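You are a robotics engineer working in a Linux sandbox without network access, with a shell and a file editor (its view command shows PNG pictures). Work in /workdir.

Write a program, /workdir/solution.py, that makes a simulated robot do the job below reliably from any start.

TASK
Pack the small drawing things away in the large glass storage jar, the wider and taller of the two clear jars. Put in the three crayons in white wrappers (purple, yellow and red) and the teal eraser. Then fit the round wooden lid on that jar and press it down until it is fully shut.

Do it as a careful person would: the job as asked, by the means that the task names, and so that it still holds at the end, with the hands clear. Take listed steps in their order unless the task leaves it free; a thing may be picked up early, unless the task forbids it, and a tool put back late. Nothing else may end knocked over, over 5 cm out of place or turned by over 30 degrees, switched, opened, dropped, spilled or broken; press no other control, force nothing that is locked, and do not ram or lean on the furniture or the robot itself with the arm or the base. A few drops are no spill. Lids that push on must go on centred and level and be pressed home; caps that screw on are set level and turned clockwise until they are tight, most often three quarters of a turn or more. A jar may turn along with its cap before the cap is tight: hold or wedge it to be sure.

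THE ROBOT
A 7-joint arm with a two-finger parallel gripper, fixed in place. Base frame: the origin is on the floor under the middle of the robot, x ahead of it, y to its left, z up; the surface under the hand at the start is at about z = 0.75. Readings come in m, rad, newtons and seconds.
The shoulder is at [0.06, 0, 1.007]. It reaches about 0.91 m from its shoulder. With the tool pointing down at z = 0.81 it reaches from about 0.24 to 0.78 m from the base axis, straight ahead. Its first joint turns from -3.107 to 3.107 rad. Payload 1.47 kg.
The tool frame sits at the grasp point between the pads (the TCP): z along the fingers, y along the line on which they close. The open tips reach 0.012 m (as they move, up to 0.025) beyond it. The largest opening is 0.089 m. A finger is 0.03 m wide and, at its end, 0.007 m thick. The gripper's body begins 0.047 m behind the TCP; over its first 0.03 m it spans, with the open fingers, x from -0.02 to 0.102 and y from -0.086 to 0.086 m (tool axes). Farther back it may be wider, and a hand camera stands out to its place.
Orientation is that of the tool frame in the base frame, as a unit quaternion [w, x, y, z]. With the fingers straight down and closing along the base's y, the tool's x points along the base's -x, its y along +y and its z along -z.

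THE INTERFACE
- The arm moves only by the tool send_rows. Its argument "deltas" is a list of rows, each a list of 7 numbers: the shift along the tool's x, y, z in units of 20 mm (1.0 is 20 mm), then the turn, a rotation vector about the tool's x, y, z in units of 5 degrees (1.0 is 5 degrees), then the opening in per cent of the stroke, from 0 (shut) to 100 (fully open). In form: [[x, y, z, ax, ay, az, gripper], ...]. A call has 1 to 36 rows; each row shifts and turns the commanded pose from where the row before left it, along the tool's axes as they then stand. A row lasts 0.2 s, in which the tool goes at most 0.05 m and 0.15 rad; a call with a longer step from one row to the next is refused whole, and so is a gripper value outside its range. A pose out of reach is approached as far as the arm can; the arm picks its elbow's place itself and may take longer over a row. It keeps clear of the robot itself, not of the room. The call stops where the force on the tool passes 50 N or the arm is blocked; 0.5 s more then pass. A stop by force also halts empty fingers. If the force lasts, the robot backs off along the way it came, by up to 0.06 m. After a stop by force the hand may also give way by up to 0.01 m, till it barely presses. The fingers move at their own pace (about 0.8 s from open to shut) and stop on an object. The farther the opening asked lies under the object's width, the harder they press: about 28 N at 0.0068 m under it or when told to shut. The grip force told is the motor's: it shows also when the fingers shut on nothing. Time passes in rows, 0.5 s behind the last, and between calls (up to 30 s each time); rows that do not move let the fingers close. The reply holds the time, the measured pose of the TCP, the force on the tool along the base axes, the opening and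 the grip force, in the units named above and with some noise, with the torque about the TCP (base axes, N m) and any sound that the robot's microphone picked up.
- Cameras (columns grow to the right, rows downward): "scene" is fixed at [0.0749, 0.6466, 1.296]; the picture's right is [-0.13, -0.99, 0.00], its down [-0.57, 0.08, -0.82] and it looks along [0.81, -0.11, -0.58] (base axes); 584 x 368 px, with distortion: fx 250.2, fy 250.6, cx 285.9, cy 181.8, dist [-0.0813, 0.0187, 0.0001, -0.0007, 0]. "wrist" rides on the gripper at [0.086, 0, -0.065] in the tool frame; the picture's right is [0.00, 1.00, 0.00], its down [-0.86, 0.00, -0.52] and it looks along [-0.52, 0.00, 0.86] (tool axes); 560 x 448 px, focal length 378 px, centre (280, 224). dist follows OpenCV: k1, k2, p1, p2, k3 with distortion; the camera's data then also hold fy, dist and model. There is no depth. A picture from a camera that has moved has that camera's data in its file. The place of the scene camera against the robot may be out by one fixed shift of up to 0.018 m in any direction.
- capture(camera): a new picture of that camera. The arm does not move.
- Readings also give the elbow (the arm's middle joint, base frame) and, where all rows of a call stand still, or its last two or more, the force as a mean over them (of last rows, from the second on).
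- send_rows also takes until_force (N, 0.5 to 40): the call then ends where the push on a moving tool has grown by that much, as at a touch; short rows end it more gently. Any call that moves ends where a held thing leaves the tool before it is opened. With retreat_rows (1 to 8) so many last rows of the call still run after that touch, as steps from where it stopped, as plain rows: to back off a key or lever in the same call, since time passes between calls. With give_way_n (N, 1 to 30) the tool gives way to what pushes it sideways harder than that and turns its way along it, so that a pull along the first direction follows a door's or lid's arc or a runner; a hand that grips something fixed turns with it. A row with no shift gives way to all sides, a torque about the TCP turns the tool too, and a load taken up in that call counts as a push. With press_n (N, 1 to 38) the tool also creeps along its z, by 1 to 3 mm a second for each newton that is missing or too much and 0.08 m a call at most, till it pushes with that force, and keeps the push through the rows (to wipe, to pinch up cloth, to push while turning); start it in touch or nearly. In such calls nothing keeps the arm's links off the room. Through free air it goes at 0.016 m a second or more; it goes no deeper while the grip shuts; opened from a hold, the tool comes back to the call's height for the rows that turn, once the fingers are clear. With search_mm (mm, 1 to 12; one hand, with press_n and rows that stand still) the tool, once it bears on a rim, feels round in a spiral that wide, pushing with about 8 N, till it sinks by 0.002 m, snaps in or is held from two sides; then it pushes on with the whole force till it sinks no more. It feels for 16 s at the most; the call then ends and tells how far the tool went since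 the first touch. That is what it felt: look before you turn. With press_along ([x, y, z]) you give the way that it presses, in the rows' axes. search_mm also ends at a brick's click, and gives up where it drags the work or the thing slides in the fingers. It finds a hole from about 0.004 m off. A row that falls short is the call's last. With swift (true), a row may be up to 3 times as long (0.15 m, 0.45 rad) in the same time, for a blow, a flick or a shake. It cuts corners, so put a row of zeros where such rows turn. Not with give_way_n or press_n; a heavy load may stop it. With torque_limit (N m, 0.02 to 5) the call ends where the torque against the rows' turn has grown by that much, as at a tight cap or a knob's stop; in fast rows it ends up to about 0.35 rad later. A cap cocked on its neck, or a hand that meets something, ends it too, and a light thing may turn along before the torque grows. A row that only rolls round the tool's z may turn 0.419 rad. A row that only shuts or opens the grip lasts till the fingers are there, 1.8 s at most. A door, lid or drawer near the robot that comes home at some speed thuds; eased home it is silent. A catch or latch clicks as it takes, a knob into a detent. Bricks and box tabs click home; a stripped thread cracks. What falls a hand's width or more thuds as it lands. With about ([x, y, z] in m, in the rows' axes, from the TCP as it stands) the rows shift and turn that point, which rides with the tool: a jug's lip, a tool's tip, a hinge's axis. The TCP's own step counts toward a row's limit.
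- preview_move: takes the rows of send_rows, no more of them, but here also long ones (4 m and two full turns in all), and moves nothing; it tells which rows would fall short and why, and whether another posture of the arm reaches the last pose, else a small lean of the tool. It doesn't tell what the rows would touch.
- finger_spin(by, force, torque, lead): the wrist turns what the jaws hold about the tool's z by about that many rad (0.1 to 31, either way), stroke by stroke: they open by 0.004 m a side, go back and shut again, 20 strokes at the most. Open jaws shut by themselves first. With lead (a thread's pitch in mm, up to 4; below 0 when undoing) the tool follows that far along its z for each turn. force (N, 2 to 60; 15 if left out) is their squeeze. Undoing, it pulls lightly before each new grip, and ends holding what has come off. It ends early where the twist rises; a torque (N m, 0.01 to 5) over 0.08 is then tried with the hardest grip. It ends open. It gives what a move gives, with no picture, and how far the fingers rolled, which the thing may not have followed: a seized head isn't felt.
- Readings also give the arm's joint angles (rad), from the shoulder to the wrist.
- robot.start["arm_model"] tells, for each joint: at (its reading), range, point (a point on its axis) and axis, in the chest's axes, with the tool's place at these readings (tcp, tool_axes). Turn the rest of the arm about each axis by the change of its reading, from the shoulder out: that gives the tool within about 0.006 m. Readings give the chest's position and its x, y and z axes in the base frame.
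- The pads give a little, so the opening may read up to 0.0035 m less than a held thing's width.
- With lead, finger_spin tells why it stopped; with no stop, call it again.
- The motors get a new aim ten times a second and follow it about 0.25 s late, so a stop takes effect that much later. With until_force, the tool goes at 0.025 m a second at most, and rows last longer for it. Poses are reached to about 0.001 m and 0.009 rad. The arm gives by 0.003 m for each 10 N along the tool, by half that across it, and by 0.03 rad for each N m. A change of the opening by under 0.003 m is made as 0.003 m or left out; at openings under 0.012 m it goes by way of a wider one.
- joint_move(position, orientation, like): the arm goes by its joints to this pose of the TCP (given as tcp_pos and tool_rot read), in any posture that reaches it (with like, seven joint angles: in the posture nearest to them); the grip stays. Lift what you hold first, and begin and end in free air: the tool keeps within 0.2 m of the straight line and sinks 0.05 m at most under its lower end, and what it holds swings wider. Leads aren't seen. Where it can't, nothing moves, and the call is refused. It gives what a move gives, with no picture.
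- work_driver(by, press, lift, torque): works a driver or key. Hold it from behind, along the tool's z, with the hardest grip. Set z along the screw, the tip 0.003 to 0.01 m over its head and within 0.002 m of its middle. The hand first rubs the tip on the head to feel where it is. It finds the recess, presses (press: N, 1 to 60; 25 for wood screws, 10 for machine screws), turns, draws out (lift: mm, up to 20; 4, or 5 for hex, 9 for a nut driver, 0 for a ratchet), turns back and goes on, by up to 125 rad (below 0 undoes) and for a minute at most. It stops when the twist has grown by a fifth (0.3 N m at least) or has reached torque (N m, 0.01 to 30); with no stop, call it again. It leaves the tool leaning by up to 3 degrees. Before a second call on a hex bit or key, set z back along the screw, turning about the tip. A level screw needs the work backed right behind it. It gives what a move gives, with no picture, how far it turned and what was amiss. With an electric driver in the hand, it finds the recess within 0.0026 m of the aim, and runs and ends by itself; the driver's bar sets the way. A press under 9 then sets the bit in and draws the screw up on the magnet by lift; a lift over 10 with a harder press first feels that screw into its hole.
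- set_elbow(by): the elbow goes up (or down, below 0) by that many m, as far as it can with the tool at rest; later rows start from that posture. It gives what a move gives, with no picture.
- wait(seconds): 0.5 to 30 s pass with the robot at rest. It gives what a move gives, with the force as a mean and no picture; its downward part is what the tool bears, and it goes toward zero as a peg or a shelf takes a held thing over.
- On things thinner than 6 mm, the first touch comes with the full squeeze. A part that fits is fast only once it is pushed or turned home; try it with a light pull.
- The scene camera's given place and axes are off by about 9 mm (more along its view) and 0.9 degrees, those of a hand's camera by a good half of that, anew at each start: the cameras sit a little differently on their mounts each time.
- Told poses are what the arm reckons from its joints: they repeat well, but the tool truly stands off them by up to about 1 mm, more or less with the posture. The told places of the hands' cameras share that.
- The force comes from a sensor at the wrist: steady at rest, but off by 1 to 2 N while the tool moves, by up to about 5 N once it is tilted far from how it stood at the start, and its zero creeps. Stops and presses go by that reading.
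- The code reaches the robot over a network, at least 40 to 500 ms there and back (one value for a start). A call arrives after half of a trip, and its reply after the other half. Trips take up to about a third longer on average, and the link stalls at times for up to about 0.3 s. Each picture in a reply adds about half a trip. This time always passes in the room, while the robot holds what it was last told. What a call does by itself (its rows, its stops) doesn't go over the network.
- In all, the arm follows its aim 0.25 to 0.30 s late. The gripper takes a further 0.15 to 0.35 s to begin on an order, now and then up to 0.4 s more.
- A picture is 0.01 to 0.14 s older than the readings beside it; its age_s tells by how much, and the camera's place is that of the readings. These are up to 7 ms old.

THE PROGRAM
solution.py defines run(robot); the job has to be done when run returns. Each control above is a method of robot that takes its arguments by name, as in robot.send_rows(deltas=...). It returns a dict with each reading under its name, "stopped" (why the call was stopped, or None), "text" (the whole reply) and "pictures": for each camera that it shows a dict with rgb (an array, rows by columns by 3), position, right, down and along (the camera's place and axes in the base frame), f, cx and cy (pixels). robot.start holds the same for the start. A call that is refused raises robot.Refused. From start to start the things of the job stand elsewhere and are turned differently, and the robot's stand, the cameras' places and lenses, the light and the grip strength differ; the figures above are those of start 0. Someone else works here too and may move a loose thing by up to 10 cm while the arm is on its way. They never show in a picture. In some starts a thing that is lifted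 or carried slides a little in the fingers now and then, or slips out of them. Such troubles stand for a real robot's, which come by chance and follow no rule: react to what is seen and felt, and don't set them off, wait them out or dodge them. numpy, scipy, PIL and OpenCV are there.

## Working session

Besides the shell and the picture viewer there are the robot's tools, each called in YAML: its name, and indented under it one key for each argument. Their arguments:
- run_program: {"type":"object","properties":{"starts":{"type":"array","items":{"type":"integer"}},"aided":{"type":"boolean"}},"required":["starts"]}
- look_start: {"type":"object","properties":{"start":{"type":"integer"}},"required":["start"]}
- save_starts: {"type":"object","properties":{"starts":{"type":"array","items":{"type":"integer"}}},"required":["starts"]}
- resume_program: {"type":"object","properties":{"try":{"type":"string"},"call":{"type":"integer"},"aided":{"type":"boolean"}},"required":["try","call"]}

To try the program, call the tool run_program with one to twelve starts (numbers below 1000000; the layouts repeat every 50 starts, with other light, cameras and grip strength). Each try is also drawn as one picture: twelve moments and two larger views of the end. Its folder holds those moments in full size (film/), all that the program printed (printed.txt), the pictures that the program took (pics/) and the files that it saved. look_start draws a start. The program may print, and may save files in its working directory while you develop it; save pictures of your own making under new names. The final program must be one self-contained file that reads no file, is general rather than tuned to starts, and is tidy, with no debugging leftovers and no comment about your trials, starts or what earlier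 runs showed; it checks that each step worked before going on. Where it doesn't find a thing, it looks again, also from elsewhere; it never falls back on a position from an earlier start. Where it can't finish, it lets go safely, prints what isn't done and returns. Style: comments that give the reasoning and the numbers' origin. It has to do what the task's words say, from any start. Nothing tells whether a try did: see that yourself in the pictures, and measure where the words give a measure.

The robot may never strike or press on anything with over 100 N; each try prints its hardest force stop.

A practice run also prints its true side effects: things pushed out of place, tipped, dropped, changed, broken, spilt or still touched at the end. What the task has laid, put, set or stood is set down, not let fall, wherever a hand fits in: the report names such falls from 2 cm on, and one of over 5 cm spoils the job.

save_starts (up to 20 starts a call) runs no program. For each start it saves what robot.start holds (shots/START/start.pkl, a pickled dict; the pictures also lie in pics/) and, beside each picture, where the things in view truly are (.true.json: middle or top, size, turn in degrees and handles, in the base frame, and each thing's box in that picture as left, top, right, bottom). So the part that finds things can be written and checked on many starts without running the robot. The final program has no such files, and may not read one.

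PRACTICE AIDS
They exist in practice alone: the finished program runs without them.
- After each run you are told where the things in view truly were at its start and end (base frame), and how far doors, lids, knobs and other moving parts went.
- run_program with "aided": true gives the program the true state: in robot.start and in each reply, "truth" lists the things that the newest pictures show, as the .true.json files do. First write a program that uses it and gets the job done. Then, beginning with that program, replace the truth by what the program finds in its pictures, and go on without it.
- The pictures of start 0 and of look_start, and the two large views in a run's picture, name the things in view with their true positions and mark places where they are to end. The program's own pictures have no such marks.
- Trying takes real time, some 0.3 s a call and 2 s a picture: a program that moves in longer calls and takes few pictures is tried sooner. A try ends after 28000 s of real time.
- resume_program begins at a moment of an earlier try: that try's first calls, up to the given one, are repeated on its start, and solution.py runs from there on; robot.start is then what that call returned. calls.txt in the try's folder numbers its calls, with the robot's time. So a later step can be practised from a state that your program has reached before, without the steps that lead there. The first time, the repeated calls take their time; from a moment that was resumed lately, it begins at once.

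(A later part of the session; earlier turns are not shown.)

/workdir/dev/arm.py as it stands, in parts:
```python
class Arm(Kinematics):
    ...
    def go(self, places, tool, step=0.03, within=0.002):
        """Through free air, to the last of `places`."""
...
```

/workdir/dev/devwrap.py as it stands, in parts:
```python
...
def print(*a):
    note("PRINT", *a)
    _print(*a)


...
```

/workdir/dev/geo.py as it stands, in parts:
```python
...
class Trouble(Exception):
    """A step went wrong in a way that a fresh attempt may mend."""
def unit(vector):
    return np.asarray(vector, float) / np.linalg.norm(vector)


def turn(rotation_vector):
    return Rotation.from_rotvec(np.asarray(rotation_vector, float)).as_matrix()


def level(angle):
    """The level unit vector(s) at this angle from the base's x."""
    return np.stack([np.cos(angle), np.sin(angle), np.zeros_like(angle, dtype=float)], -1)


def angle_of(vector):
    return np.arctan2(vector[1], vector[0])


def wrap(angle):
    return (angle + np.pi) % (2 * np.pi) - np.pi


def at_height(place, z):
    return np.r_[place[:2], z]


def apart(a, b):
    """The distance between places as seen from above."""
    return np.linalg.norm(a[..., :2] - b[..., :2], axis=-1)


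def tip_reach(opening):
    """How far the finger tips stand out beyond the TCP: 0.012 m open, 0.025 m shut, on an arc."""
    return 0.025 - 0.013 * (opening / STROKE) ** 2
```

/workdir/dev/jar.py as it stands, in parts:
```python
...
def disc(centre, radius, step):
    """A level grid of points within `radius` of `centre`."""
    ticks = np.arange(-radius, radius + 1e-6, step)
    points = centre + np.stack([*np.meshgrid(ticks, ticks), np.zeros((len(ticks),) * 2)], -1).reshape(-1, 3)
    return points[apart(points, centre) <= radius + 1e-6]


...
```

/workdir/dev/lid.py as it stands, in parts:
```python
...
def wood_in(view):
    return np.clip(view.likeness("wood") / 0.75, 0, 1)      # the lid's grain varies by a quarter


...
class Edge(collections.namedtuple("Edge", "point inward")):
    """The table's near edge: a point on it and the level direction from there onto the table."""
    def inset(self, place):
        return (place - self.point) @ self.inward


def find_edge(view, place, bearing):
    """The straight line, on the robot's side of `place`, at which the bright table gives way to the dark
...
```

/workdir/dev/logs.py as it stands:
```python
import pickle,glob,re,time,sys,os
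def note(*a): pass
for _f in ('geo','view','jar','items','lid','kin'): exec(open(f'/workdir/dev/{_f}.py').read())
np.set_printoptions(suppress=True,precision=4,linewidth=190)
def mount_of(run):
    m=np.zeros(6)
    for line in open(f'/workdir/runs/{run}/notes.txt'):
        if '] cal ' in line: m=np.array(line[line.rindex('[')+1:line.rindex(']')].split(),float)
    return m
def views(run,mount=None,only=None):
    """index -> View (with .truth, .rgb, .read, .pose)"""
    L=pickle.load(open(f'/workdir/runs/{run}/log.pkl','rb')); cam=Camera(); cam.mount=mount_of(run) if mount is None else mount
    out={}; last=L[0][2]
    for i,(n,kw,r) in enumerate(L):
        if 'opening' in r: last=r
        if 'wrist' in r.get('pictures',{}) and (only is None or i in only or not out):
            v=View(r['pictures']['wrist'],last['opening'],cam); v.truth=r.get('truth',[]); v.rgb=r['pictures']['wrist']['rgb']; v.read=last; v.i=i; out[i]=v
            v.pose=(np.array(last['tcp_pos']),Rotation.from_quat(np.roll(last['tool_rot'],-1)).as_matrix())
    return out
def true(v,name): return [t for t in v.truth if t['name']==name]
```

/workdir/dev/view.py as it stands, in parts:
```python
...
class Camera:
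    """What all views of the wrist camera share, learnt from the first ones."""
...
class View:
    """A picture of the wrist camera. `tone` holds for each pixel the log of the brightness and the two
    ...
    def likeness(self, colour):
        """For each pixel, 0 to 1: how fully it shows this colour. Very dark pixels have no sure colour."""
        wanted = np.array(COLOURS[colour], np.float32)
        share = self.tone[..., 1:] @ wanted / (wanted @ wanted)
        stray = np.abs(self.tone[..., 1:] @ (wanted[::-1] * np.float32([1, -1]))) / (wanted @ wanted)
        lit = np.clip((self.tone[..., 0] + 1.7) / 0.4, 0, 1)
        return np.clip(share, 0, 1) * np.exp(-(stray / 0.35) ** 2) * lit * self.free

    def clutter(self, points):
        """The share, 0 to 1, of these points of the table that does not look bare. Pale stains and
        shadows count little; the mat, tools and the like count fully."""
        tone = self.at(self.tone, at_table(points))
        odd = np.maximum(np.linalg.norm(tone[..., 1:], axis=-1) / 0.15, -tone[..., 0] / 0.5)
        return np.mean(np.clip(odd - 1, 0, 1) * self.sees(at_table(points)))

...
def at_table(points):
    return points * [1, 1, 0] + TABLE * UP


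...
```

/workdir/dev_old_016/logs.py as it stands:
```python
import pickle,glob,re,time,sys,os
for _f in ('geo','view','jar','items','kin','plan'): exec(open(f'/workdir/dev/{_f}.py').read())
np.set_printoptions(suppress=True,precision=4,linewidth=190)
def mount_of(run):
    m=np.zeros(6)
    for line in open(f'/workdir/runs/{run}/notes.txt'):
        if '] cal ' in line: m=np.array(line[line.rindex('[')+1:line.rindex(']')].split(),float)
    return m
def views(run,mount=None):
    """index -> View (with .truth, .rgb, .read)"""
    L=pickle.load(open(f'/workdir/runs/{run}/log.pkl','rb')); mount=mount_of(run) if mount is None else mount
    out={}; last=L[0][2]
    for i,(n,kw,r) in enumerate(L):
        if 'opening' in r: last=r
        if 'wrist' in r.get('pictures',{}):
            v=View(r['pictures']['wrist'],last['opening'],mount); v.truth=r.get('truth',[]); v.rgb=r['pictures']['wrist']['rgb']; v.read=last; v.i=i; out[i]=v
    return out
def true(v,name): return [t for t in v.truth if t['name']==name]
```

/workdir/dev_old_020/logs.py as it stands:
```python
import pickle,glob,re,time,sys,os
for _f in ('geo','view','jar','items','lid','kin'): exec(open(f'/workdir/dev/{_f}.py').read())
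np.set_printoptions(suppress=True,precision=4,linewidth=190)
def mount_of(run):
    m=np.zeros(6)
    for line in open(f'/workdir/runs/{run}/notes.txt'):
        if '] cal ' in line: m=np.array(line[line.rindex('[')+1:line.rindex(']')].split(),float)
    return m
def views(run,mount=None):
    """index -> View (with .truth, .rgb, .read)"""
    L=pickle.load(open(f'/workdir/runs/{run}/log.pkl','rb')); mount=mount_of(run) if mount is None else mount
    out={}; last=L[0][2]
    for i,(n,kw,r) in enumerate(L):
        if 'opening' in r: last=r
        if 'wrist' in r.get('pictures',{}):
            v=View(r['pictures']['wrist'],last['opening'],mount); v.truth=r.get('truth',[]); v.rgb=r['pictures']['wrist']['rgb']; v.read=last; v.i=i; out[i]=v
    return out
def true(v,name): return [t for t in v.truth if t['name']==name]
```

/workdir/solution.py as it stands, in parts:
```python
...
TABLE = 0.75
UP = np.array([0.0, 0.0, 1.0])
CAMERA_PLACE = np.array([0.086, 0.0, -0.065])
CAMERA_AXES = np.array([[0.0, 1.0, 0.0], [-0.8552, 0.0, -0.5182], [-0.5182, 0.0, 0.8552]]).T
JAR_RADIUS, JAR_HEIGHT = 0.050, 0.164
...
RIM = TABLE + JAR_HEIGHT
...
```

```bash
cd /workdir && python3 - <<'EOF'
s=open('dev/lid.py').read()
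s=s.replace('''    return np.clip(view.likeness("wood") / 0.75, 0, 1)      # the lid's grain varies by a quarter
''','''    """For each pixel, 0 to 1: whether it shows light wood. The grain varies by a quarter; the floor is
    brown too, but darker than the lid's most shaded side (tone -0.9)."""
    return np.clip(view.likeness("wood") / 0.75, 0, 1) * np.clip((view.tone[..., 0] + 1.2) / 0.2, 0, 1)
''')
open('dev/lid.py','w').write(s)
EOF
cat > dev/kin.py <<'EOF'
# ---------------------------------------------------------------- poses and postures

def tool_down(heading, pitch=0.0, roll=0.0):
    """Tool axes with the fingers down and the camera looking toward `heading`. A pitch over 0 swings
    the fingers that way and lowers the camera; a roll swings them along the line of the jaws."""
    return turn(heading * UP) @ turn([roll, 0, 0]) @ np.diag([-1.0, 1.0, -1.0]) @ turn([0, -pitch, 0])


def tool_level(heading, side, dip=0.0):
    """Tool axes with the fingers toward `heading`, `dip` under the level, one over the other.
    With side +1 the tool's y is up and the camera on the left; with -1 the hand is the other way round."""
    z = np.cos(dip) * level(heading) - np.sin(dip) * UP
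    x = side * level(heading + np.pi / 2)
    return np.c_[x, np.cross(z, x), z]


def camera_pose(place, target, heading):
    """The pose that puts the camera at `place`, aimed at `target`, the picture's down toward `heading`."""
    along = unit(target - place)
    down = unit(level(heading) - along * (level(heading) @ along))
    tool = Rotation.from_matrix(np.c_[np.cross(down, along), down, along] @ CAMERA_AXES.T).as_matrix()
    return place - tool @ CAMERA_PLACE, tool


def rotation_between(tool, goal):
    """The rotation vector, in the tool's axes, that turns it to `goal`."""
    return Rotation.from_matrix(tool.T @ goal).as_rotvec()


def in_steps(poses, step, angle=0.1):
    """The straight moves from each pose to the next, cut into steps of at most `step` and `angle`."""
    yield poses[0]
    for (place, tool), (end, goal) in zip(poses, poses[1:]):
        spin = rotation_between(tool, goal)
        n = 1 + int(max(np.linalg.norm(end - place) / step, np.linalg.norm(spin) / angle))
        for share in np.arange(1, n + 1) / n:
            yield place + share * (end - place), tool @ turn(share * spin)


class Kinematics:
    """The arm's model, to tell beforehand which moves it can make and where its links go."""

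    def __init__(self, start):
        model, chest, frame = start["arm_model"], np.array(start["chest position"]), np.array(start["chest axes"])
        self.rest, self.limits = np.array(model["at"]), np.array(model["range"])
        self.points = chest + np.array(model["point"]) @ frame
        self.axes = np.array([unit(axis) for axis in model["axis"]]) @ frame
        self.rest_place = chest + np.array(model["tcp"]) @ frame
        self.rest_tool = (np.array(model["tool_axes"]) @ frame).T

    def bearing(self, place):
        """The direction in which a place lies from the shoulder."""
        return angle_of(place - self.points[0])

    def forward(self, joints):
        """The tool's place and axes, and a point and the axis of each joint."""
        steps = turn(self.axes * (joints - self.rest)[:, None])
        rotation, shift, points, axes = np.eye(3), np.zeros(3), [], []
        for point, axis, step in zip(self.points, self.axes, steps):
            points.append(rotation @ point + shift)
            axes.append(rotation @ axis)
            shift, rotation = shift + rotation @ (point - step @ point), rotation @ step
        return rotation @ self.rest_place + shift, rotation @ self.rest_tool, np.array(points), np.array(axes)

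    def usual_posture(self, place, tool):
        """A rough posture with the elbow up. For a level hand the forearm is rolled a quarter turn,
        so that the wrist, some 0.3 m behind the TCP, bends sideways."""
        if tool[2, 2] < -0.5:
            bearing, heading = self.bearing(place), angle_of(tool[:, 1]) - np.pi / 2
            return np.array([bearing, 0.3, 0, 1.7, 0, 1.3, wrap(bearing - heading + np.pi)])
        bearing = self.bearing(place - 0.3 * tool[:, 2])
        bend = np.sign(wrap(angle_of(tool[:, 2]) - bearing))
        return np.array([bearing, 0.2, 0.2 * bend, 2.3, 1.6 * bend, 1.45, 1.8 * bend * np.sign(bend * tool[2, 1])])

    def solve(self, pose, joints=None):
        """Joint angles for a pose, near `joints` or the usual posture. None unless each joint stays 0.08
        within its range and the elbow is neither nearly straight nor nearly folded."""
        place, tool = pose
        joints = self.usual_posture(place, tool) if joints is None else joints
        low, high = self.limits[:, 0] + 0.08, self.limits[:, 1] - 0.08
        low[3], high[3] = 0.62, 2.8
        for _ in range(40):
            joints = np.clip(joints, low, high)
            at, axes, points, spins = self.forward(joints)
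            error = np.r_[place - at, 0.3 * axes @ rotation_between(axes, tool)]    # 1 rad weighs as 0.3 m
            if np.linalg.norm(error) < 3e-4:
                return joints
            jacobian = np.vstack([np.cross(spins, at - points).T, 0.3 * spins.T])
            change = jacobian.T @ np.linalg.solve(jacobian @ jacobian.T + 1e-4 * np.eye(6), error)
            joints = joints + change * min(1, 0.3 / np.abs(change).max())
        return None

    def follow(self, poses, joints=None):
        """The postures in which the arm passes through closely spaced poses, or None if it cannot."""
        postures = []
        for pose in poses:
            joints = self.solve(pose, joints)
            if joints is None or (postures and np.abs(joints - postures[-1]).max() > 0.7):
                return None
            postures.append(joints)
        return np.array(postures)

    def forearm(self, joints):
        """Points on the middle line of the wrist and the forearm."""
        place, _, points, _ = self.forward(joints)
        bend = points[6] + 0.66 * (points[6] - place)       # where the last link meets the one before
        return np.r_[np.linspace(points[6], bend, 4), np.linspace(bend, points[5], 3),
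                     np.linspace(points[5], points[3], 10)]
EOF
cat > dev/plan.py <<'EOF'
# ---------------------------------------------------------------- planning
# Obstacles are "posts": upright cylinders (x, y, radius, height over the table). Each plan weighs many
# ways of doing a step. Costs are scaled so that 1 is a mild drawback, such as passing the jar at 15 mm.

Way = collections.namedtuple("Way", "poses joints")     # joints: the posture at the first pose
TRAVEL = TABLE + 0.32       # swings may sink by 0.05 m, and the tallest things on the desk are 0.25 m high
ARM_RADIUS = 0.065
OWN_BASE = [(0.06, 0, 0.16, -0.005), (0.06, 0, 0.075, 0.32)]    # the stand's top and the arm's first links


def block(x, y, z, spacing):
    """Points on the faces of a box with these (low, high) bounds."""
    axes = [np.linspace(a, b, 2 + int(abs(b - a) / spacing)) for a, b in (x, y, z)]
    grid = np.stack(np.meshgrid(*axes, indexing="ij"), -1)
    skin = np.ones(grid.shape[:3], bool)
    skin[1:-1, 1:-1, 1:-1] = False
    return grid[skin]


@functools.lru_cache(None)
def hand_points(opening):
    """Points on the hand in the tool frame. The fingers thicken from 7 mm at their tips toward their links."""
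    tip, half, wide = tip_reach(opening), opening / 2, (-FINGER, FINGER)
    side = np.concatenate([block(wide, (half, half + 0.007), (tip - 0.014, tip), 0.008),
                           block(wide, (half, half + 0.013), (tip - 0.042, tip - 0.014), 0.012),
                           block(wide, (half, half + 0.022), (tip - 0.053, tip - 0.053), 0.012),
                           block(wide, (half, half + 0.032), (tip - 0.063, tip - 0.063), 0.012),
                           block((-0.018, 0.018), (0.03, 0.053 + 0.4 * opening), (-0.10, -0.042), 0.015)])
    body = [block((-0.024, 0.024), (-0.052, 0.052), (-0.08, -0.047), 0.02),
            block((-0.037, 0.037), (-0.052, 0.052), (-0.19, -0.08), 0.02),
            block((-0.06, -0.037), (-0.035, 0.035), (-0.125, -0.08), 0.02)]
    camera = [block((0.078, 0.113), (-0.022, 0.022), (-0.103, -0.05), 0.02),
              block((0.037, 0.09), (-0.022, 0.022), (-0.125, -0.09), 0.02)]
    return np.concatenate([side, side * [1, -1, 1], *body, *camera])


def placed(points, pose):
    """Points of the tool frame in the base frame."""
    return pose[0] + points @ pose[1].T


def clearance(points, posts):
    """The least distance between the points and the posts; under 0 if they meet."""
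    posts = np.reshape(posts, (-1, 4))
    beside = apart(points[:, None], posts) - posts[:, 2]
    above = points[:, 2:] - TABLE - posts[:, 3]
    gaps = np.hypot(np.maximum(beside, 0), np.maximum(above, 0)) + np.minimum(np.maximum(beside, above), 0)
    return gaps.min(initial=np.inf)


def jar_post(jar):
    return (*jar[:2], JAR_RADIUS, JAR_HEIGHT)


def table_post(edge):
    """The table, as a post so wide that its side is straight."""
    return (*(edge.point + 1000 * edge.inward)[:2], 1000, 0)


def outreach(points, work, arm):
    """How far low parts of the hand stand out behind the work, toward the crowded back of the desk."""
    low = points[points[:, 2] < TABLE + 0.21]
    return np.max((low - work) @ level(arm.bearing(work)) - 0.06, initial=0)


def route(arm, poses, load, posts, joints=None):
    """The Way through these poses and its cost. None if the arm cannot follow it or if it or the `load`
    (points of the tool frame) pass a post nearer than 4 mm, which is what the measures may be out by."""
    room = min(clearance(placed(load, pose), posts) for pose in in_steps(poses, 0.02, 0.15))
    postures = arm.follow(in_steps(poses, 0.04, 0.2), joints) if room > 0.004 else None
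    if postures is None:
        return None
    room = min(room, *(clearance(arm.forearm(posture), posts) - ARM_RADIUS for posture in postures))
    if room < 0.004:
        return None
    # The arm is least exact, and swings its elbow most, near the ends of these joints' useful ranges.
    elbow, wrist = postures[:, 3], np.abs(postures[:, 5])
    strains = [4 * (elbow.max() - 2.55), 4 * (0.85 - elbow.min()), 3 * (0.35 - wrist.min()),
               np.abs(postures[:, 2]).max() - 0.4, np.abs(postures[:, 6]).max() - 2.6, 80 * (0.025 - room)]
    return Way(poses, postures[0]), np.maximum(strains, 0).sum()


def reach_down(arm, poses, load, posts):
    """As route, from travel height on. Far out, the arm only gets that high nearer to its base."""
    place, tool = poses[0]
    for pull in (0.0, 0.04, 0.08, 0.13):
        high = at_height(place, max(TRAVEL, place[2])) - pull * level(arm.bearing(place)), tool
        joints = arm.solve(high)
        found = joints is not None and joints[3] > 0.8 and route(arm, [high, *poses], load, posts, joints)
        if found:
            return found[0], found[1] + 2 * pull
    return None


def cheapest(options, attempt, most=150):
    """Options are (cost, choice). attempt(choice) gives None or (plan, further cost), and is slow,
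    so it is only called while it can matter. Gives the best plan and its choice."""
    best, least = None, np.inf
    for cost, choice in sorted(options, key=lambda option: option[0])[:most]:
        if cost >= least:
            break
        found = attempt(choice)
        if found and cost + found[1] < least:
            best, least = (found[0], choice), cost + found[1]
    if best is None:
        raise Trouble("the hand finds no way there")
    note("plan", attempt.__qualname__.split(".")[0], least)
    return best


# ---- the small things

# flip: from which end; skew: of the jaws from square; offset: of the grip from the middle, in lengths
Style = collections.namedtuple("Style", "flip skew pitch roll offset")
Grasp = collections.namedtuple("Grasp", "poses opening held")   # poses: near and down; held: points of the item


def grasp_at(seen, style):
    """The grasp in which the fingers' lowest corners close on the item 1 mm over the table."""
    item, lie = seen.item, seen.lie
    heading = lie[2] + style.flip + style.skew
    tool = tool_down(heading, style.pitch, style.roll)
    opening = item.width / np.cos(style.skew) + 2 * FINGER * abs(np.tan(style.skew)) + 0.016    # 8 mm a side
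    grip = at_height(lie, TABLE) + style.offset * item.length * level(lie[2] + style.flip)
    corner = tool @ [-FINGER, 0, tip_reach(item.width)]
    place = at_height(grip - corner, TABLE + 0.001 - (hand_points(item.width) @ tool[2]).min())
    # The jaws turn the item square to them as they close.
    body = block((style.offset + np.array([-0.5, 0.5])) * item.length, (-item.width / 2, item.width / 2),
                 (0, item.height), 0.03)
    held = (grip + body @ turn((heading + np.pi) * UP).T - place) @ tool
    return Grasp([(place + 0.07 * UP, tool), (place, tool)], round(opening, 3), held)


def plan_grasp(arm, seen, posts, neighbours, tried):
    """The Way to an item, and the Style. A grip near one end, with the hand leaning some 0.7 rad
    away from the other, makes the item hang steeply once the hand leans the other way over the jar."""
    options = []
    for style in itertools.starmap(Style, itertools.product(
            (0, np.pi), (0, -0.3, 0.3, -0.6, 0.6), (-0.72, -0.6, -0.45, -0.3), (0, -0.15, 0.15), (0.25, 0.1))):
        grasp = grasp_at(seen, style)
        hand = placed(hand_points(grasp.opening), grasp.poses[-1])
        room = clearance(hand, posts)
        if room > 0.004:
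            options.append((2.5 * abs(style.skew) + 8 * abs(style.roll) + 5 * abs(style.pitch + 0.68)
                            + 4 * (0.25 - style.offset) + 120 * max(0, 0.025 - room)
                            + 400 * max(0, 0.005 - clearance(hand[hand[:, 2] < TABLE + 0.03], neighbours))
                            + 400 * max(0, 0.003 - clearance(placed(grasp.held, grasp.poses[-1]), posts))
                            + 15 * outreach(hand, grasp.poses[-1][0], arm)
                            + 5 * seen.view.clutter(hand[hand[:, 2] < TABLE + 0.012])
                            + sum(0.7 + 0.7 * (old == style) for old in tried if old.flip == style.flip), style))

    def attempt(style):
        grasp = grasp_at(seen, style)
        return reach_down(arm, grasp.poses, hand_points(grasp.opening), posts)

    return cheapest(options, attempt)


def plan_drop(arm, held, opening, jar):
    """The Way that lowers a held item into the jar as far as the hand fits, opened to `opening`."""
    bearing, hand = arm.bearing(jar), hand_points(opening)
    inside = np.r_[held, hand[hand[:, 2] > -0.015]]
    options = []
    for swing, pitch, lean in itertools.product(np.radians(np.arange(-120, 121, 30)), (0.45, 0.3, 0.15, 0),
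                                                (0, 0.12, 0.25, 0.4)):     # leaning outward reaches farther
        heading = bearing + np.pi + swing
        tool = turn(-lean * level(bearing + np.pi / 2)) @ tool_down(heading, pitch)
        # What goes in is centred in the mouth; what is over the glass, or 8 mm from it, stays 7 mm above the rim.
        extent = inside @ tool.T @ turn(heading * UP)
        centred = -turn(heading * UP) @ at_height(extent.min(0) + extent.max(0), 0) / 2, tool
        gap = JAR_RADIUS - JAR_WALL - np.linalg.norm(placed(inside, centred)[:, :2], axis=1).max()
        points = placed(hand, centred)
        z = RIM + 0.007 - points[np.linalg.norm(points[:, :2], axis=1) > JAR_RADIUS - JAR_WALL - 0.008, 2].min()
        place, lowest = at_height(jar + centred[0], z), z + (held @ tool[2]).min()
        if gap > 0.003:
            options.append((200 * max(0, 0.016 - gap) + 20 * (lowest - TABLE) + 0.3 * abs(swing) + lean,
                            [(place + (RIM + 0.025 - lowest) * UP, tool), (place, tool)]))

    def attempt(poses):
        found = reach_down(arm, poses[:1], np.r_[hand, held], [jar_post(jar)])
        return found and arm.solve(poses[1], found[0].joints) is not None and (
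            Way(found[0].poses + poses[1:], found[0].joints), found[1])

    return cheapest(options, attempt)[0]


# ---- the lid

PUSH_OPENING = 0.05         # two fingers this far apart cradle the lid, so that it cannot stray sideways
PINCH_OPENING = 0.05        # 12 mm clear of either face
EDGE_INSET = 0.020          # the lid's middle ends this far inside the edge: steady, and 25 mm of plug stand over
HINGE_DIP = np.radians(18)  # lifts the lid's near side by 30 mm, so that the lower finger stays over the rim
Pinch = collections.namedtuple("Pinch", "way lift middle")      # middle: of the lid, in the tool frame


def lid_points(middle):
    """Points round the edges of a lid that is held by its faces, in the tool frame."""
    ring = LID_RADIUS * level(np.radians(np.arange(0, 360, 15.0)))[:, [0, 2, 1]]
    return np.concatenate([middle + ring + [0, y, 0] for y in (-LID_HEIGHT / 2, LID_HEIGHT / 2)])


def push_poses(start, end, flip, tips):
    """Poses that slide the lid's middle from `start` to `end`: above, behind (8 mm off) and at the end.
    The finger tips are at the height `tips`. Flipped, the camera goes ahead, over the lid."""
    ahead = unit(at_height(end - start, 0))
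    tool, z = tool_down(angle_of(ahead) + flip), tips + tip_reach(PUSH_OPENING)
    behind = FINGER + np.sqrt(LID_RADIUS ** 2 - (PUSH_OPENING / 2) ** 2)
    first, last = at_height(start, z) - (behind + 0.008) * ahead, at_height(end, z) - behind * ahead
    return [(first + 0.05 * UP, tool), (first, tool), (last, tool)]


def pinch_options(arm, lid, edge, jar):
    """Yields each (Pinch, cost) that takes the overhanging lid by its faces and lifts it."""
    posts, table = [jar_post(jar), *OWN_BASE], [table_post(edge)]
    side = np.sign(wrap(angle_of(edge.inward) - arm.bearing(lid)))
    # Turning the fingers away from the robot moves the wrist out from its base, and the camera off the table.
    for yaw in np.radians([10, 20, 0, 30]):
        heading = angle_of(edge.inward) + side * yaw
        ahead, tool = level(heading), tool_level(heading, side)
        # The lower finger's nearer corner stays 4 mm off the table, and has 9 mm or more of the plug.
        short = max(0.030, (edge.inset(lid) + 0.004 + FINGER * np.sin(yaw)) / np.cos(yaw))
        if short > PLUG_RADIUS - 0.009:
            continue
        middle = np.array([0, 0, short + tip_reach(LID_HEIGHT)])
        grip = at_height(lid, TABLE + LID_HEIGHT / 2) - tool @ middle
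        back = grip - 0.045 * ahead
        poses = [(at_height(back, TRAVEL + 0.06), tool), (back, tool), (grip, tool)]
        come = route(arm, poses[:2], hand_points(PINCH_OPENING), posts + table)
        joints = None if come is None else arm.follow(in_steps(poses, 0.04), come[0].joints)
        if joints is None or clearance(placed(hand_points(LID_HEIGHT), poses[-1]), table) < 0.002:
            continue
        # The lid goes in over the table as soon as the lower finger is clear of the top.
        for inward in (0.045, 0.02, 0.0):
            lift = [(grip + up * UP + on * ahead, tool) for up, on in ((0, 0), (0.024, 0), (0.026, inward), (0.25, inward))]
            leave = route(arm, lift, np.r_[hand_points(LID_HEIGHT), lid_points(middle)], posts, joints[-1])
            if leave:
                cost = come[1] + leave[1] + 150 * (short - 0.030) + 10 * (0.045 - inward) + abs(yaw - 0.17)
                yield Pinch(Way(poses, come[0].joints), lift, middle), cost
                break


def plan_pinch(arm, lid, edge, jar):
    """The best (Pinch, cost) for the lid where it lies, or None."""
    return min(pinch_options(arm, lid, edge, jar), key=lambda option: option[1], default=None)


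def plan_push(arm, lid, edge, jar, view, tried):
    """The Way of a push that takes the lid to a spot of the edge where it can be pinched, and the
    (start, end, flip) of that push. Where no one push does, it is the first of two."""
    along = np.cross(UP, edge.inward)
    nearest = lid + (EDGE_INSET - edge.inset(lid)) * edge.inward
    spots = [nearest + shift * along for shift in np.arange(-0.36, 0.361, 0.03)]
    stops = [lid] + [lid + far * level(angle) for far in (0.05, 0.11, 0.2)
                     for angle in angle_of(along) + np.radians(np.arange(0, 360, 30))]
    hand = hand_points(PUSH_OPENING)

    @functools.lru_cache(None)
    def pinch_cost(spot):
        found = plan_pinch(arm, spots[spot], edge, jar)
        return found[1] if found else np.inf

    def push(start, end):
        """The better of the two ways of making a push, as ((Way, flip), cost), or None."""
        track = np.linspace(start, end, 12)
        if apart(track, jar).min() < min(JAR_RADIUS + LID_RADIUS + 0.01, apart(start, jar) - 0.001):
            return None
        ground = np.concatenate([disc(at, LID_RADIUS, 0.02) for at in track])
        ground = ground[(apart(ground, lid) > LID_RADIUS + 0.015) & (edge.inset(ground) > 0.01)]
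        found = []
        for flip in (0, np.pi):
            poses = push_poses(start, end, flip, TABLE + PLUG)      # low on the flange, but over the mat
            way = reach_down(arm, poses, hand, [jar_post(jar)])
            if way:
                again = sum(apart(start, a) < 0.02 and unit(end - start) @ unit(b - a) > 0.9 for a, b, _ in tried)
                found.append(((way[0], flip), way[1] + 15 * outreach(placed(hand, poses[1]), lid, arm) + 2 * again
                              + (10 * view.clutter(ground) if len(ground) else 0)))
        return min(found, key=lambda option: option[1], default=None)

    @functools.lru_cache(None)
    def first_push(stop):
        return push(lid, stops[stop])

    def attempt(choice):
        stop, spot = choice
        first = first_push(stop) if stop else (None, 0)
        last = first and pinch_cost(spot) < np.inf and push(stops[stop], spots[spot])
        if not last:
            return None
        way, flip = first[0] or last[0]
        return (way, (lid, stops[stop] if stop else spots[spot], flip)), first[1] + last[1] + pinch_cost(spot)

    # The last push runs at most 60 degrees off square to the edge, and a stop on the way is well on the table.
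    options = [(3 * (stop > 0) + 4 * (apart(lid, via) + apart(via, end)), (stop, spot))
               for stop, via in enumerate(stops) for spot, end in enumerate(spots)
               if (stop == 0 or edge.inset(via) > LID_RADIUS) and edge.inset(via) - EDGE_INSET > 0.5 * apart(via, end)]
    return cheapest(options, attempt, len(options))[0]


def hinge_poses(jar, middle, heading, side):
    """Poses that set the far edge of the held lid's flange on the jar's rim: near, and touching.
    When the lid swings down about that edge, its plug goes into the mouth."""
    tool = tool_level(heading, side, HINGE_DIP)
    hinge = middle + [0, side * (PLUG - LID_HEIGHT / 2), LID_RADIUS]
    place = at_height(jar, RIM) + (LID_RADIUS - 0.0005) * level(heading) - tool @ hinge
    return [(place + 0.04 * UP, tool), (place, tool)]


def plan_hinge(arm, pose, joints, middle, side, jar):
    """The Way from `pose` that carries the lid to the jar, flange up, and the heading there."""
    load = np.r_[hand_points(LID_HEIGHT), lid_points(middle)]
    place, tool = pose
    # A lid that lay flange down is rolled over on the way, 0.06 m higher so that the camera swings clear.
    rolls = [[]] if side * tool[2, 1] > 0 else [
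        [(place + 0.06 * UP, tool @ turn(way * roll * UP)) for roll in (0, np.pi / 2, np.pi)] for way in (-1, 1)]

    def attempt(choice):
        heading, roll = choice
        near, touch = hinge_poses(jar, middle, heading, side)
        found = route(arm, [pose, *roll, (near[0] + 0.025 * UP, near[1])], load, [jar_post(jar), *OWN_BASE], joints)
        away = touch[0] - 0.05 * level(heading)
        rest = found and route(arm, [*found[0].poses, touch, (away, touch[1]), (away + 0.15 * UP, touch[1])],
                               load, OWN_BASE, joints)
        return rest and (Way(found[0].poses + [near, touch], joints),
                         max(found[1], rest[1]) + 15 * outreach(placed(load, touch), jar, arm))

    # Across the line from the base by about 55 degrees, the arm is at ease for near and far jars alike.
    options = [(abs(abs(swing) - np.radians(55)), (arm.bearing(jar) + swing, roll))
               for swing in np.radians(np.arange(-100, 101, 10.0)) for roll in rolls]
    way, (heading, _) = cheapest(options, attempt)
    return way, heading


def plan_nudge(arm, lid, jar, askew):
    """The Way of a push that centres a lid that rests on the rim, from the side toward which it is off,
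    turned by `askew`. The fingers end at the jar's own radius, so a lid that has dropped in is left alone."""
    away = angle_of(lid - jar) + askew

    def attempt(choice):
        heading, flip = choice
        start = jar + (apart(lid, jar) + 0.002) * level(heading)
        poses = push_poses(start, jar, flip, RIM + 0.005)
        return reach_down(arm, poses, hand_points(PUSH_OPENING), [jar_post(jar)])

    options = [(3 * abs(swing), (away + swing, flip)) for swing in (0, -0.3, 0.3, -0.6, 0.6) for flip in (0, np.pi)]
    return cheapest(options, attempt)[0]


def plan_press(arm, lid):
    """The Way that sets the shut fingers on the middle of the lid's top, at its height when it is home.
    For a far jar the hand has to lean, and then bears with the fingers' corner."""
    def attempt(lean):
        tool = tool_down(arm.bearing(lid) + np.pi, -lean)
        place = at_height(lid, RIM + FLANGE) - tool @ [-FINGER if lean else 0, 0, tip_reach(0)]
        return reach_down(arm, [(place + 0.035 * UP, tool), (place, tool)], hand_points(0), [])

    return cheapest([(4 * lean, lean) for lean in (0, 0.08, 0.16, 0.3)], attempt)[0]
EOF
cat > dev/t_lidplan.py <<'EOF'
exec(open('/workdir/dev/logs.py').read()); exec(open('/workdir/dev/plan.py').read())
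import json
def truth(s):
    th={}
    for c in ['scene','wrist']:
        for t in json.load(open(f'/workdir/shots/{s}/pics/000_{c}.true.json'))['things']: th[t['name']]=t
    return th
class NoView:
    def clutter(self,p): return 0
V=level(np.pi/4); U=level(3*np.pi/4)
N=[]
def note(*a): N.append(round(a[-1],1))
def trial(K,lid,edge,jar,side=None):
    out=''; t=time.time(); N.clear()
    for k in range(4):
        p=plan_pinch(K,lid,edge,jar)
        if p: break
        way,(a,b,flip)=plan_push(K,lid,edge,jar,NoView(),[]); out+=' push(%.0f,%.0f,f%d q7 %.1f)'%(1000*(b-a)@U,1000*(b-a)@V,flip>0,way.joints[6]); lid=b
    pin=p[0]; q=K.follow(in_steps(pin.way.poses+pin.lift,0.04),pin.way.joints)
    tool=pin.lift[-1][1]; s=np.sign(tool[2,1])
    out+=' pinch yaw %.0f side %d cost %.1f q4 %.2f'%(np.degrees(angle_of(tool[:,2]))-45,s,p[1],q[:,3].max())
    for sd in (s,-s):
        try:
            way,h=plan_hinge(K,pin.lift[-1],q[-1],pin.middle,sd,jar); out+=' | hinge %.0f'%np.degrees(h-K.bearing(jar))
        except Trouble: out+=' | NOHINGE'
    plan_press(K,jar)
    return out+' costs %s %.1fs'%(' '.join(map(str,N)),time.time()-t)
if __name__=='__main__':
  for s in map(int,sys.argv[1:]):
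    st=pickle.load(open(f'/workdir/shots/{s}/start.pkl','rb')); K=Kinematics(st); T=truth(s)
    if 'lid' not in T: print(s,'no lid truth'); continue
    lid=at_height(np.array(T['lid']['centre']),0.775); jar=at_height(np.array(T['glass storage jar']['centre']),TABLE)
    edge=Edge(at_table(lid)-0.104*V,V)
    try: print(s,'e%.3f u%.2f jar(%.2f,%.2f)'%(edge.point@V,lid@U,jar@U,edge.inset(jar)),trial(K,lid,edge,jar))
    except Trouble as e: print(s,'TROUBLE',e,N)
EOF
(python3 dev/t_lidplan.py $(seq 0 19) > /tmp/a.txt 2>&1 & python3 dev/t_lidplan.py $(seq 20 39) > /tmp/b.txt 2>&1; wait); cat /tmp/a.txt /tmp/b.txt
```

```text
0 no lid truth
1 no lid truth
2 no lid truth
3 e0.386 u-0.22 jar(-0.05,0.06)  push(-60,-84,f1 q7 2.3) pinch yaw 20 side 1 cost 0.4 q4 2.56 | hinge 60 | hinge 60 costs 1.5 0.4 0.4 0.0 1.0s
4 no lid truth
5 no lid truth
6 e0.436 u-0.32 jar(-0.15,0.23)  push(-120,-84,f1 q7 1.8) pinch yaw 10 side 1 cost 0.0 q4 2.15 | hinge 60 | hinge 60 costs 0.9 0.4 0.2 0.1 1.4s
7 no lid truth
8 no lid truth
9 no lid truth
10 no lid truth
11 no lid truth
12 no lid truth
13 e0.386 u-0.27 jar(-0.08,0.26)  push(-120,-84,f1 q7 1.8) pinch yaw 10 side 1 cost 0.0 q4 2.35 | hinge 60 | hinge 60 costs 1.0 0.5 0.4 0.0 1.7s
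14 no lid truth
15 e0.436 u-0.22 jar(-0.09,0.19)  push(30,-84,f0 q7 0.0) pinch yaw 30 side 1 cost 1.6 q4 2.60 | hinge 60 | hinge 60 costs 3.8 0.6 0.6 0.0 2.7s
16 no lid truth
17 no lid truth
18 no lid truth
19 no lid truth
20 no lid truth
21 no lid truth
22 no lid truth
23 no lid truth
24 no lid truth
25 no lid truth
26 no lid truth
27 no lid truth
28 no lid truth
29 e0.386 u-0.27 jar(-0.06,0.16)  push(-120,-84,f1 q7 1.8) pinch yaw 10 side 1 cost 0.0 q4 2.35 | hinge 60 | hinge 60 costs 1.0 0.4 0.4 0.0 1.4s
30 no lid truth
31 no lid truth
32 no lid truth
33 no lid truth
34 no lid truth
35 no lid truth
36 no lid truth
37 no lid truth
38 e0.436 u-0.22 jar(-0.08,0.19)  push(0,-84,f1 q7 2.8) pinch yaw 30 side 1 cost 1.3 q4 2.52 | hinge 60 | hinge 60 costs 3.4 0.4 0.3 0.0 1.5s
39 no lid truth
```

```bash
cd /workdir && python3 - <<'EOF'
s=open('dev/t_lidplan.py').read()
s=s.replace("""    if 'lid' not in T: print(s,'no lid truth'); continue
    lid=at_height(np.array(T['lid']['centre']),0.775); jar=at_height(np.array(T['glass storage jar']['centre']),TABLE)
    edge=Edge(at_table(lid)-0.104*V,V)
    try: print(s,'e%.3f u%.2f jar(%.2f,%.2f)'%(edge.point@V,lid@U,jar@U,edge.inset(jar)),trial(K,lid,edge,jar))
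    except Trouble as e: print(s,'TROUBLE',e,N)
""","""    jar=at_height(np.array(T['glass storage jar']['centre']),TABLE)
    v=View(st['pictures']['wrist'],0.089,Camera()); e=find_edge(v,0.56*V+TABLE*UP,np.pi/4); e=0.435+0.05*round((0.56-e.inset(0.56*V)-0.435)/0.05)
    edge=Edge(e*V+TABLE*UP,V)
    for u in (-0.22,-0.27,-0.32):
      lid=(e+0.105)*V+u*U+0.775*UP
      if apart(lid,jar)<0.125: continue
      try:
        r=trial(K,lid,edge,jar)
        if r.count('push')>1 or 'NO' in r or max(N)>2.5: print(s,'e%.3f u%.2f jar(%.2f,%.2f)'%(edge.point@V,lid@U,jar@U,edge.inset(jar)),r)
      except Trouble as t: print(s,u,'TROUBLE',t,N)
""")
open('dev/t_lidplan.py','w').write(s)
EOF
(python3 dev/t_lidplan.py $(seq 0 19) > /tmp/a.txt 2>&1 & python3 dev/t_lidplan.py $(seq 20 39) > /tmp/b.txt 2>&1; wait); cat /tmp/a.txt /tmp/b.txt
```

```text
0 e0.435 u-0.32 jar(-0.31,0.24)  push(110,-0,f1 q7 -2.2) push(-120,-85,f0 q7 -1.2) pinch yaw 10 side 1 cost 0.0 q4 2.53 | hinge 50 | hinge 60 costs 5.9 1.1 0.4 0.2 0.7 5.7s
2 e0.435 u-0.22 jar(-0.09,0.14)  push(0,-85,f1 q7 2.8) pinch yaw 30 side 1 cost 1.3 q4 2.52 | hinge 60 | hinge 60 costs 4.3 0.3 0.3 0.0 3.7s
Traceback (most recent call last):
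  File "/workdir/dev/t_lidplan.py", line 32, in <module>
    v=View(st['pictures']['wrist'],0.089,Camera()); e=find_edge(v,0.56*V+TABLE*UP,np.pi/4); e=0.435+0.05*round((0.56-e.inset(0.56*V)-0.435)/0.05)
                                                                                                                     ^^^^^^^
AttributeError: 'NoneType' object has no attribute 'inset'
21 -0.27 TROUBLE the hand finds no way there []
22 e0.485 u-0.22 jar(-0.16,0.24)  push(90,-85,f1 q7 -2.7) pinch yaw 30 side 1 cost 2.3 q4 2.70 | hinge 50 | hinge 60 costs 4.9 0.8 0.8 0.7 8.7s
22 e0.485 u-0.27 jar(-0.16,0.24)  push(60,-85,f1 q7 -2.9) pinch yaw 20 side 1 cost 0.9 q4 2.66 | hinge 50 | hinge 60 costs 2.8 0.6 0.5 0.7 2.1s
23 e0.485 u-0.22 jar(-0.18,0.26)  push(90,-85,f1 q7 -2.7) pinch yaw 30 side 1 cost 2.3 q4 2.70 | hinge 50 | hinge 60 costs 4.4 0.8 0.8 1.3 9.0s
23 e0.485 u-0.27 jar(-0.18,0.26)  push(-120,-85,f1 q7 1.9) pinch yaw 10 side 1 cost 0.0 q4 2.29 | hinge 50 | hinge 60 costs 2.7 0.4 0.1 1.3 1.6s
24 e0.435 u-0.22 jar(-0.13,0.24)  push(60,-85,f1 q7 -2.9) pinch yaw 30 side 1 cost 2.4 q4 2.68 | hinge 60 | hinge 60 costs 4.1 1.0 1.0 0.1 6.0s
25 e0.385 u-0.22 jar(-0.24,0.24)  push(50,0,f0 q7 1.1) push(-120,-85,f0 q7 -1.1) pinch yaw 20 side 1 cost 0.3 q4 2.53 | hinge 60 | hinge 60 costs 5.6 1.5 0.4 0.3 0.0 5.5s
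25 e0.385 u-0.27 jar(-0.24,0.24)  push(43,-25,f1 q7 -2.6) push(-90,-60,f0 q7 -1.3) pinch yaw 20 side 1 cost 0.3 q4 2.44 | hinge 60 | hinge 60 costs 5.7 1.7 0.4 0.2 0.0 7.1s
25 e0.385 u-0.32 jar(-0.24,0.24)  push(60,-85,f0 q7 0.1) pinch yaw 20 side 1 cost 0.7 q4 2.62 | hinge 60 | hinge 60 costs 3.0 0.7 0.6 0.0 2.4s
29 e0.385 u-0.22 jar(-0.06,0.16)  push(-60,-85,f1 q7 2.3) pinch yaw 20 side 1 cost 0.4 q4 2.56 | hinge 60 | hinge 60 costs 3.1 0.4 0.5 0.0 1.6s
31 e0.385 u-0.22 jar(-0.14,0.21)  push(60,-85,f1 q7 -2.9) pinch yaw 30 side 1 cost 3.6 q4 2.78 | hinge 60 | hinge 60 costs 6.8 1.4 1.4 0.0 4.9s
31 e0.385 u-0.27 jar(-0.14,0.21)  push(0,-85,f1 q7 2.7) pinch yaw 20 side 1 cost 0.5 q4 2.59 | hinge 60 | hinge 60 costs 2.9 0.6 0.6 0.0 1.7s
32 -0.27 TROUBLE the hand finds no way there []
34 e0.385 u-0.27 jar(-0.15,0.16)  push(30,-85,f0 q7 -0.1) pinch yaw 20 side 1 cost 1.5 q4 2.69 | hinge 60 | hinge 60 costs 5.0 0.9 1.0 0.0 5.3s
35 e0.485 u-0.22 jar(-0.20,0.25)  push(110,-0,f1 q7 -2.0) push(-120,-85,f1 q7 2.2) pinch yaw 20 side 1 cost 0.5 q4 2.60 | hinge 50 | hinge 60 costs 5.4 1.8 0.4 0.3 1.2 7.9s
35 e0.485 u-0.27 jar(-0.20,0.25)  push(90,-85,f1 q7 -2.8) pinch yaw 30 side 1 cost 1.3 q4 2.55 | hinge 50 | hinge 60 costs 3.1 0.4 0.2 1.2 1.5s
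37 e0.435 u-0.22 jar(-0.12,0.22)  push(60,-85,f1 q7 -2.9) pinch yaw 30 side 1 cost 2.4 q4 2.69 | hinge 60 | hinge 60 costs 4.2 1.0 1.0 0.0 4.7s
38 e0.435 u-0.22 jar(-0.08,0.19)  push(0,-85,f1 q7 2.8) pinch yaw 30 side 1 cost 1.3 q4 2.52 | hinge 60 | hinge 60 costs 3.4 0.4 0.3 0.0 1.6s
39 e0.385 u-0.22 jar(-0.22,0.23)  push(110,-0,f1 q7 -2.1) push(-120,-85,f0 q7 -1.0) pinch yaw 30 side 1 cost 1.4 q4 2.56 | hinge 60 | hinge 60 costs 7.2 2.6 0.4 0.3 0.0 4.9s
39 e0.385 u-0.27 jar(-0.22,0.23)  push(90,-85,f1 q7 -2.8) pinch yaw 30 side 1 cost 2.3 q4 2.71 | hinge 60 | hinge 60 costs 5.7 1.1 1.0 0.0 7.5s
39 e0.385 u-0.32 jar(-0.22,0.23)  push(30,-85,f1 q7 2.9) pinch yaw 20 side 1 cost 0.3 q4 2.53 | hinge 60 | hinge 60 costs 3.0 0.4 0.3 0.0 1.9s
```

```bash
cd /workdir && python3 - <<'EOF'
s=open('dev/plan.py').read()
s=s.replace('''PUSH_OPENING = 0.05         # two fingers this far apart cradle the lid, so that it cannot stray sideways
''','')
s=s.replace('''Pinch = collections.namedtuple("Pinch", "way lift middle")      # middle: of the lid, in the tool frame
''','''Pinch = collections.namedtuple("Pinch", "way lift middle")      # middle: of the lid, in the tool frame
# Two parted fingers cradle the lid, so that it cannot stray from a push. Flipped, the camera goes ahead,
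# over the lid. Narrower and rolled away from the jar, the hand is no wider than the lid on that side.
Push = collections.namedtuple("Push", "start end flip opening roll")
CRADLES = [(flip, opening, roll) for opening, roll in ((0.05, 0), (0.03, 0.35), (0.03, -0.35)) for flip in (0, np.pi)]
''')
a=s.index('def push_poses'); b=s.index('def pinch_options')
s=s[:a]+'''def push_poses(push, tips):
    """The poses of a push with the finger tips at the height `tips`: above, 8 mm behind the lid, and at the end."""
    ahead = unit(at_height(push.end - push.start, 0))
    tool = tool_down(angle_of(ahead) + push.flip, roll=push.roll)
    behind = FINGER + np.sqrt(LID_RADIUS ** 2 - (push.opening / 2) ** 2)
    first, last = (at_height(lid, tips) - (behind + gap) * ahead - tip_reach(push.opening) * tool[:, 2]
                   for lid, gap in ((push.start, 0.008), (push.end, 0)))
    return [(first + 0.05 * UP, tool), (first, tool), (last, tool)]


'''+s[b:]
a=s.index('def plan_push'); b=s.index('def hinge_poses')
s=s[:a]+'''def push_between(arm, start, end, jar, tried):
    """The best way to slide the lid over the table from `start` to `end`, as ((Way, Push), cost), or None."""
    if apart(np.linspace(start, end, 20), jar).min() < min(JAR_RADIUS + LID_RADIUS + 0.01, apart(start, jar) - 0.001):
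        return None
    best = None
    for push in (Push(start, end, *cradle) for cradle in CRADLES):
        poses, hand = push_poses(push, TABLE + PLUG), hand_points(push.opening)     # low on the flange, over the mat
        cost = 4 * abs(push.roll) + 15 * outreach(placed(hand, poses[1]), start, arm) + 2 * sum(
            apart(start, old.start) < 0.02 and unit(end - start) @ unit(old.end - old.start) > 0.9 for old in tried)
        if (best is None or cost < best[1]) and clearance(placed(hand, poses[1]), [jar_post(jar)]) > 0.004:
            found = reach_down(arm, poses, hand, [jar_post(jar)])
            if found and (best is None or cost + found[1] < best[1]):
                best = (found[0], push), cost + found[1]
    return best


def plan_push(arm, lid, edge, jar, view, tried):
    """The Way and the Push that take the lid to a spot of the edge where it can be pinched.
    Where no one push does so well, they are the first of two."""
    along = np.cross(UP, edge.inward)
    nearest = lid + (EDGE_INSET - edge.inset(lid)) * edge.inward
    spots = [nearest + shift * along for shift in np.linspace(-0.36, 0.36, 25)]
    stops = [lid] + [lid + far * level(angle) for far in (0.05, 0.11, 0.2)
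                     for angle in angle_of(along) + np.radians(np.arange(0, 360, 20))]

    @functools.lru_cache(None)
    def first_push(stop):
        return push_between(arm, lid, stops[stop], jar, tried) if stop else (None, 0)

    @functools.lru_cache(None)
    def pinch_cost(spot):
        found = plan_pinch(arm, spots[spot], edge, jar)
        return 1.5 * found[1] if found else np.inf

    def attempt(choice):
        stop, spot = choice
        first = first_push(stop)
        last = first and pinch_cost(spot) < np.inf and push_between(arm, stops[stop], spots[spot], jar, tried)
        if not last:
            return None
        track = np.r_[np.linspace(lid, stops[stop], 8), np.linspace(stops[stop], spots[spot], 8)]
        ground = np.concatenate([disc(at, LID_RADIUS, 0.02) for at in track])
        ground = ground[(apart(ground, lid) > LID_RADIUS + 0.015) & (edge.inset(ground) > 0.01)]
        return first[0] or last[0], first[1] + last[1] + pinch_cost(spot) + 10 * view.clutter(ground)

    # The last push runs at most 60 degrees off square to the edge, and a stop on the way is well on the table.
    options = [(2.5 * (stop > 0) + 6 * (apart(lid, via) + apart(via, end)), (stop, spot))
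               for stop, via in enumerate(stops) for spot, end in enumerate(spots)
               if (stop == 0 or edge.inset(via) > LID_RADIUS) and edge.inset(via) - EDGE_INSET > 0.5 * apart(via, end)]
    return cheapest(options, attempt, len(options))[0]


'''+s[b:]
a=s.index('def plan_nudge'); b=s.index('def plan_press')
s=s[:a]+'''def plan_nudge(arm, lid, jar, askew):
    """The Way and the Push that centre a lid that rests on the rim, from the side toward which it is off,
    turned by `askew`. The fingers end at the jar's own radius, so a lid that has dropped in is left alone."""
    def attempt(push):
        return reach_down(arm, push_poses(push, RIM + 0.005), hand_points(push.opening), [jar_post(jar)])

    starts = {swing: jar + (apart(lid, jar) + 0.002) * level(angle_of(lid - jar) + askew + swing)
              for swing in (0, -0.3, 0.3, -0.6, 0.6)}
    return cheapest([(3 * abs(swing), Push(start, jar, *cradle))
                     for swing, start in starts.items() for cradle in CRADLES[:2]], attempt)


'''+s[b:]
open('dev/plan.py','w').write(s)
s=open('dev/view.py').read()
s=s.replace('''        tone = self.at(self.tone, at_table(points))
        odd =''','''        if not len(points):
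            return 0.0
        tone = self.at(self.tone, at_table(points))
        odd =''')
open('dev/view.py','w').write(s)
s=open('dev/t_lidplan.py').read()
s=s.replace("way,(a,b,flip)=plan_push(K,lid,edge,jar,NoView(),[]); out+=' push(%.0f,%.0f,f%d q7 %.1f)'%(1000*(b-a)@U,1000*(b-a)@V,flip>0,way.joints[6])","way,(a,b,flip,op,roll)=plan_push(K,lid,edge,jar,NoView(),[]); out+=' push(%.0f,%.0f,f%d r%.1f)'%(1000*(b-a)@U,1000*(b-a)@V,flip>0,roll)")
s=s.replace("e=find_edge(v,0.56*V+TABLE*UP,np.pi/4); e=","e=find_edge(v,0.56*V+0.2*U+TABLE*UP,np.pi/4) or find_edge(v,0.56*V+0.35*U+TABLE*UP,np.pi/4); e=")
s=s.replace("<0.125","<0.1").replace("r.count('push')>1 or 'NO' in r or max(N)>2.5","'NO' in r or max(N)>4.5")
open('dev/t_lidplan.py','w').write(s)
EOF
(python3 dev/t_lidplan.py $(seq 0 19) > /tmp/a.txt 2>&1 & python3 dev/t_lidplan.py $(seq 20 39) > /tmp/b.txt 2>&1; wait); cat /tmp/a.txt /tmp/b.txt
```

```text
2 e0.435 u-0.22 jar(-0.09,0.14)  push(-30,-85,f1 r0.3) pinch yaw 20 side 1 cost 0.6 q4 2.59 | hinge 60 | hinge 60 costs 4.8 0.5 0.5 0.0 8.6s
Traceback (most recent call last):
  File "/workdir/dev/t_lidplan.py", line 32, in <module>
    v=View(st['pictures']['wrist'],0.089,Camera()); e=find_edge(v,0.56*V+0.2*U+TABLE*UP,np.pi/4) or find_edge(v,0.56*V+0.35*U+TABLE*UP,np.pi/4); e=0.435+0.05*round((0.56-e.inset(0.56*V)-0.435)/0.05)
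                                                                                                                                                                          ^^^^^^^
AttributeError: 'NoneType' object has no attribute 'inset'
Traceback (most recent call last):
  File "/workdir/dev/t_lidplan.py", line 32, in <module>
    v=View(st['pictures']['wrist'],0.089,Camera()); e=find_edge(v,0.56*V+0.2*U+TABLE*UP,np.pi/4) or find_edge(v,0.56*V+0.35*U+TABLE*UP,np.pi/4); e=0.435+0.05*round((0.56-e.inset(0.56*V)-0.435)/0.05)
                                                                                                                                                                          ^^^^^^^
AttributeError: 'NoneType' object has no attribute 'inset'
```

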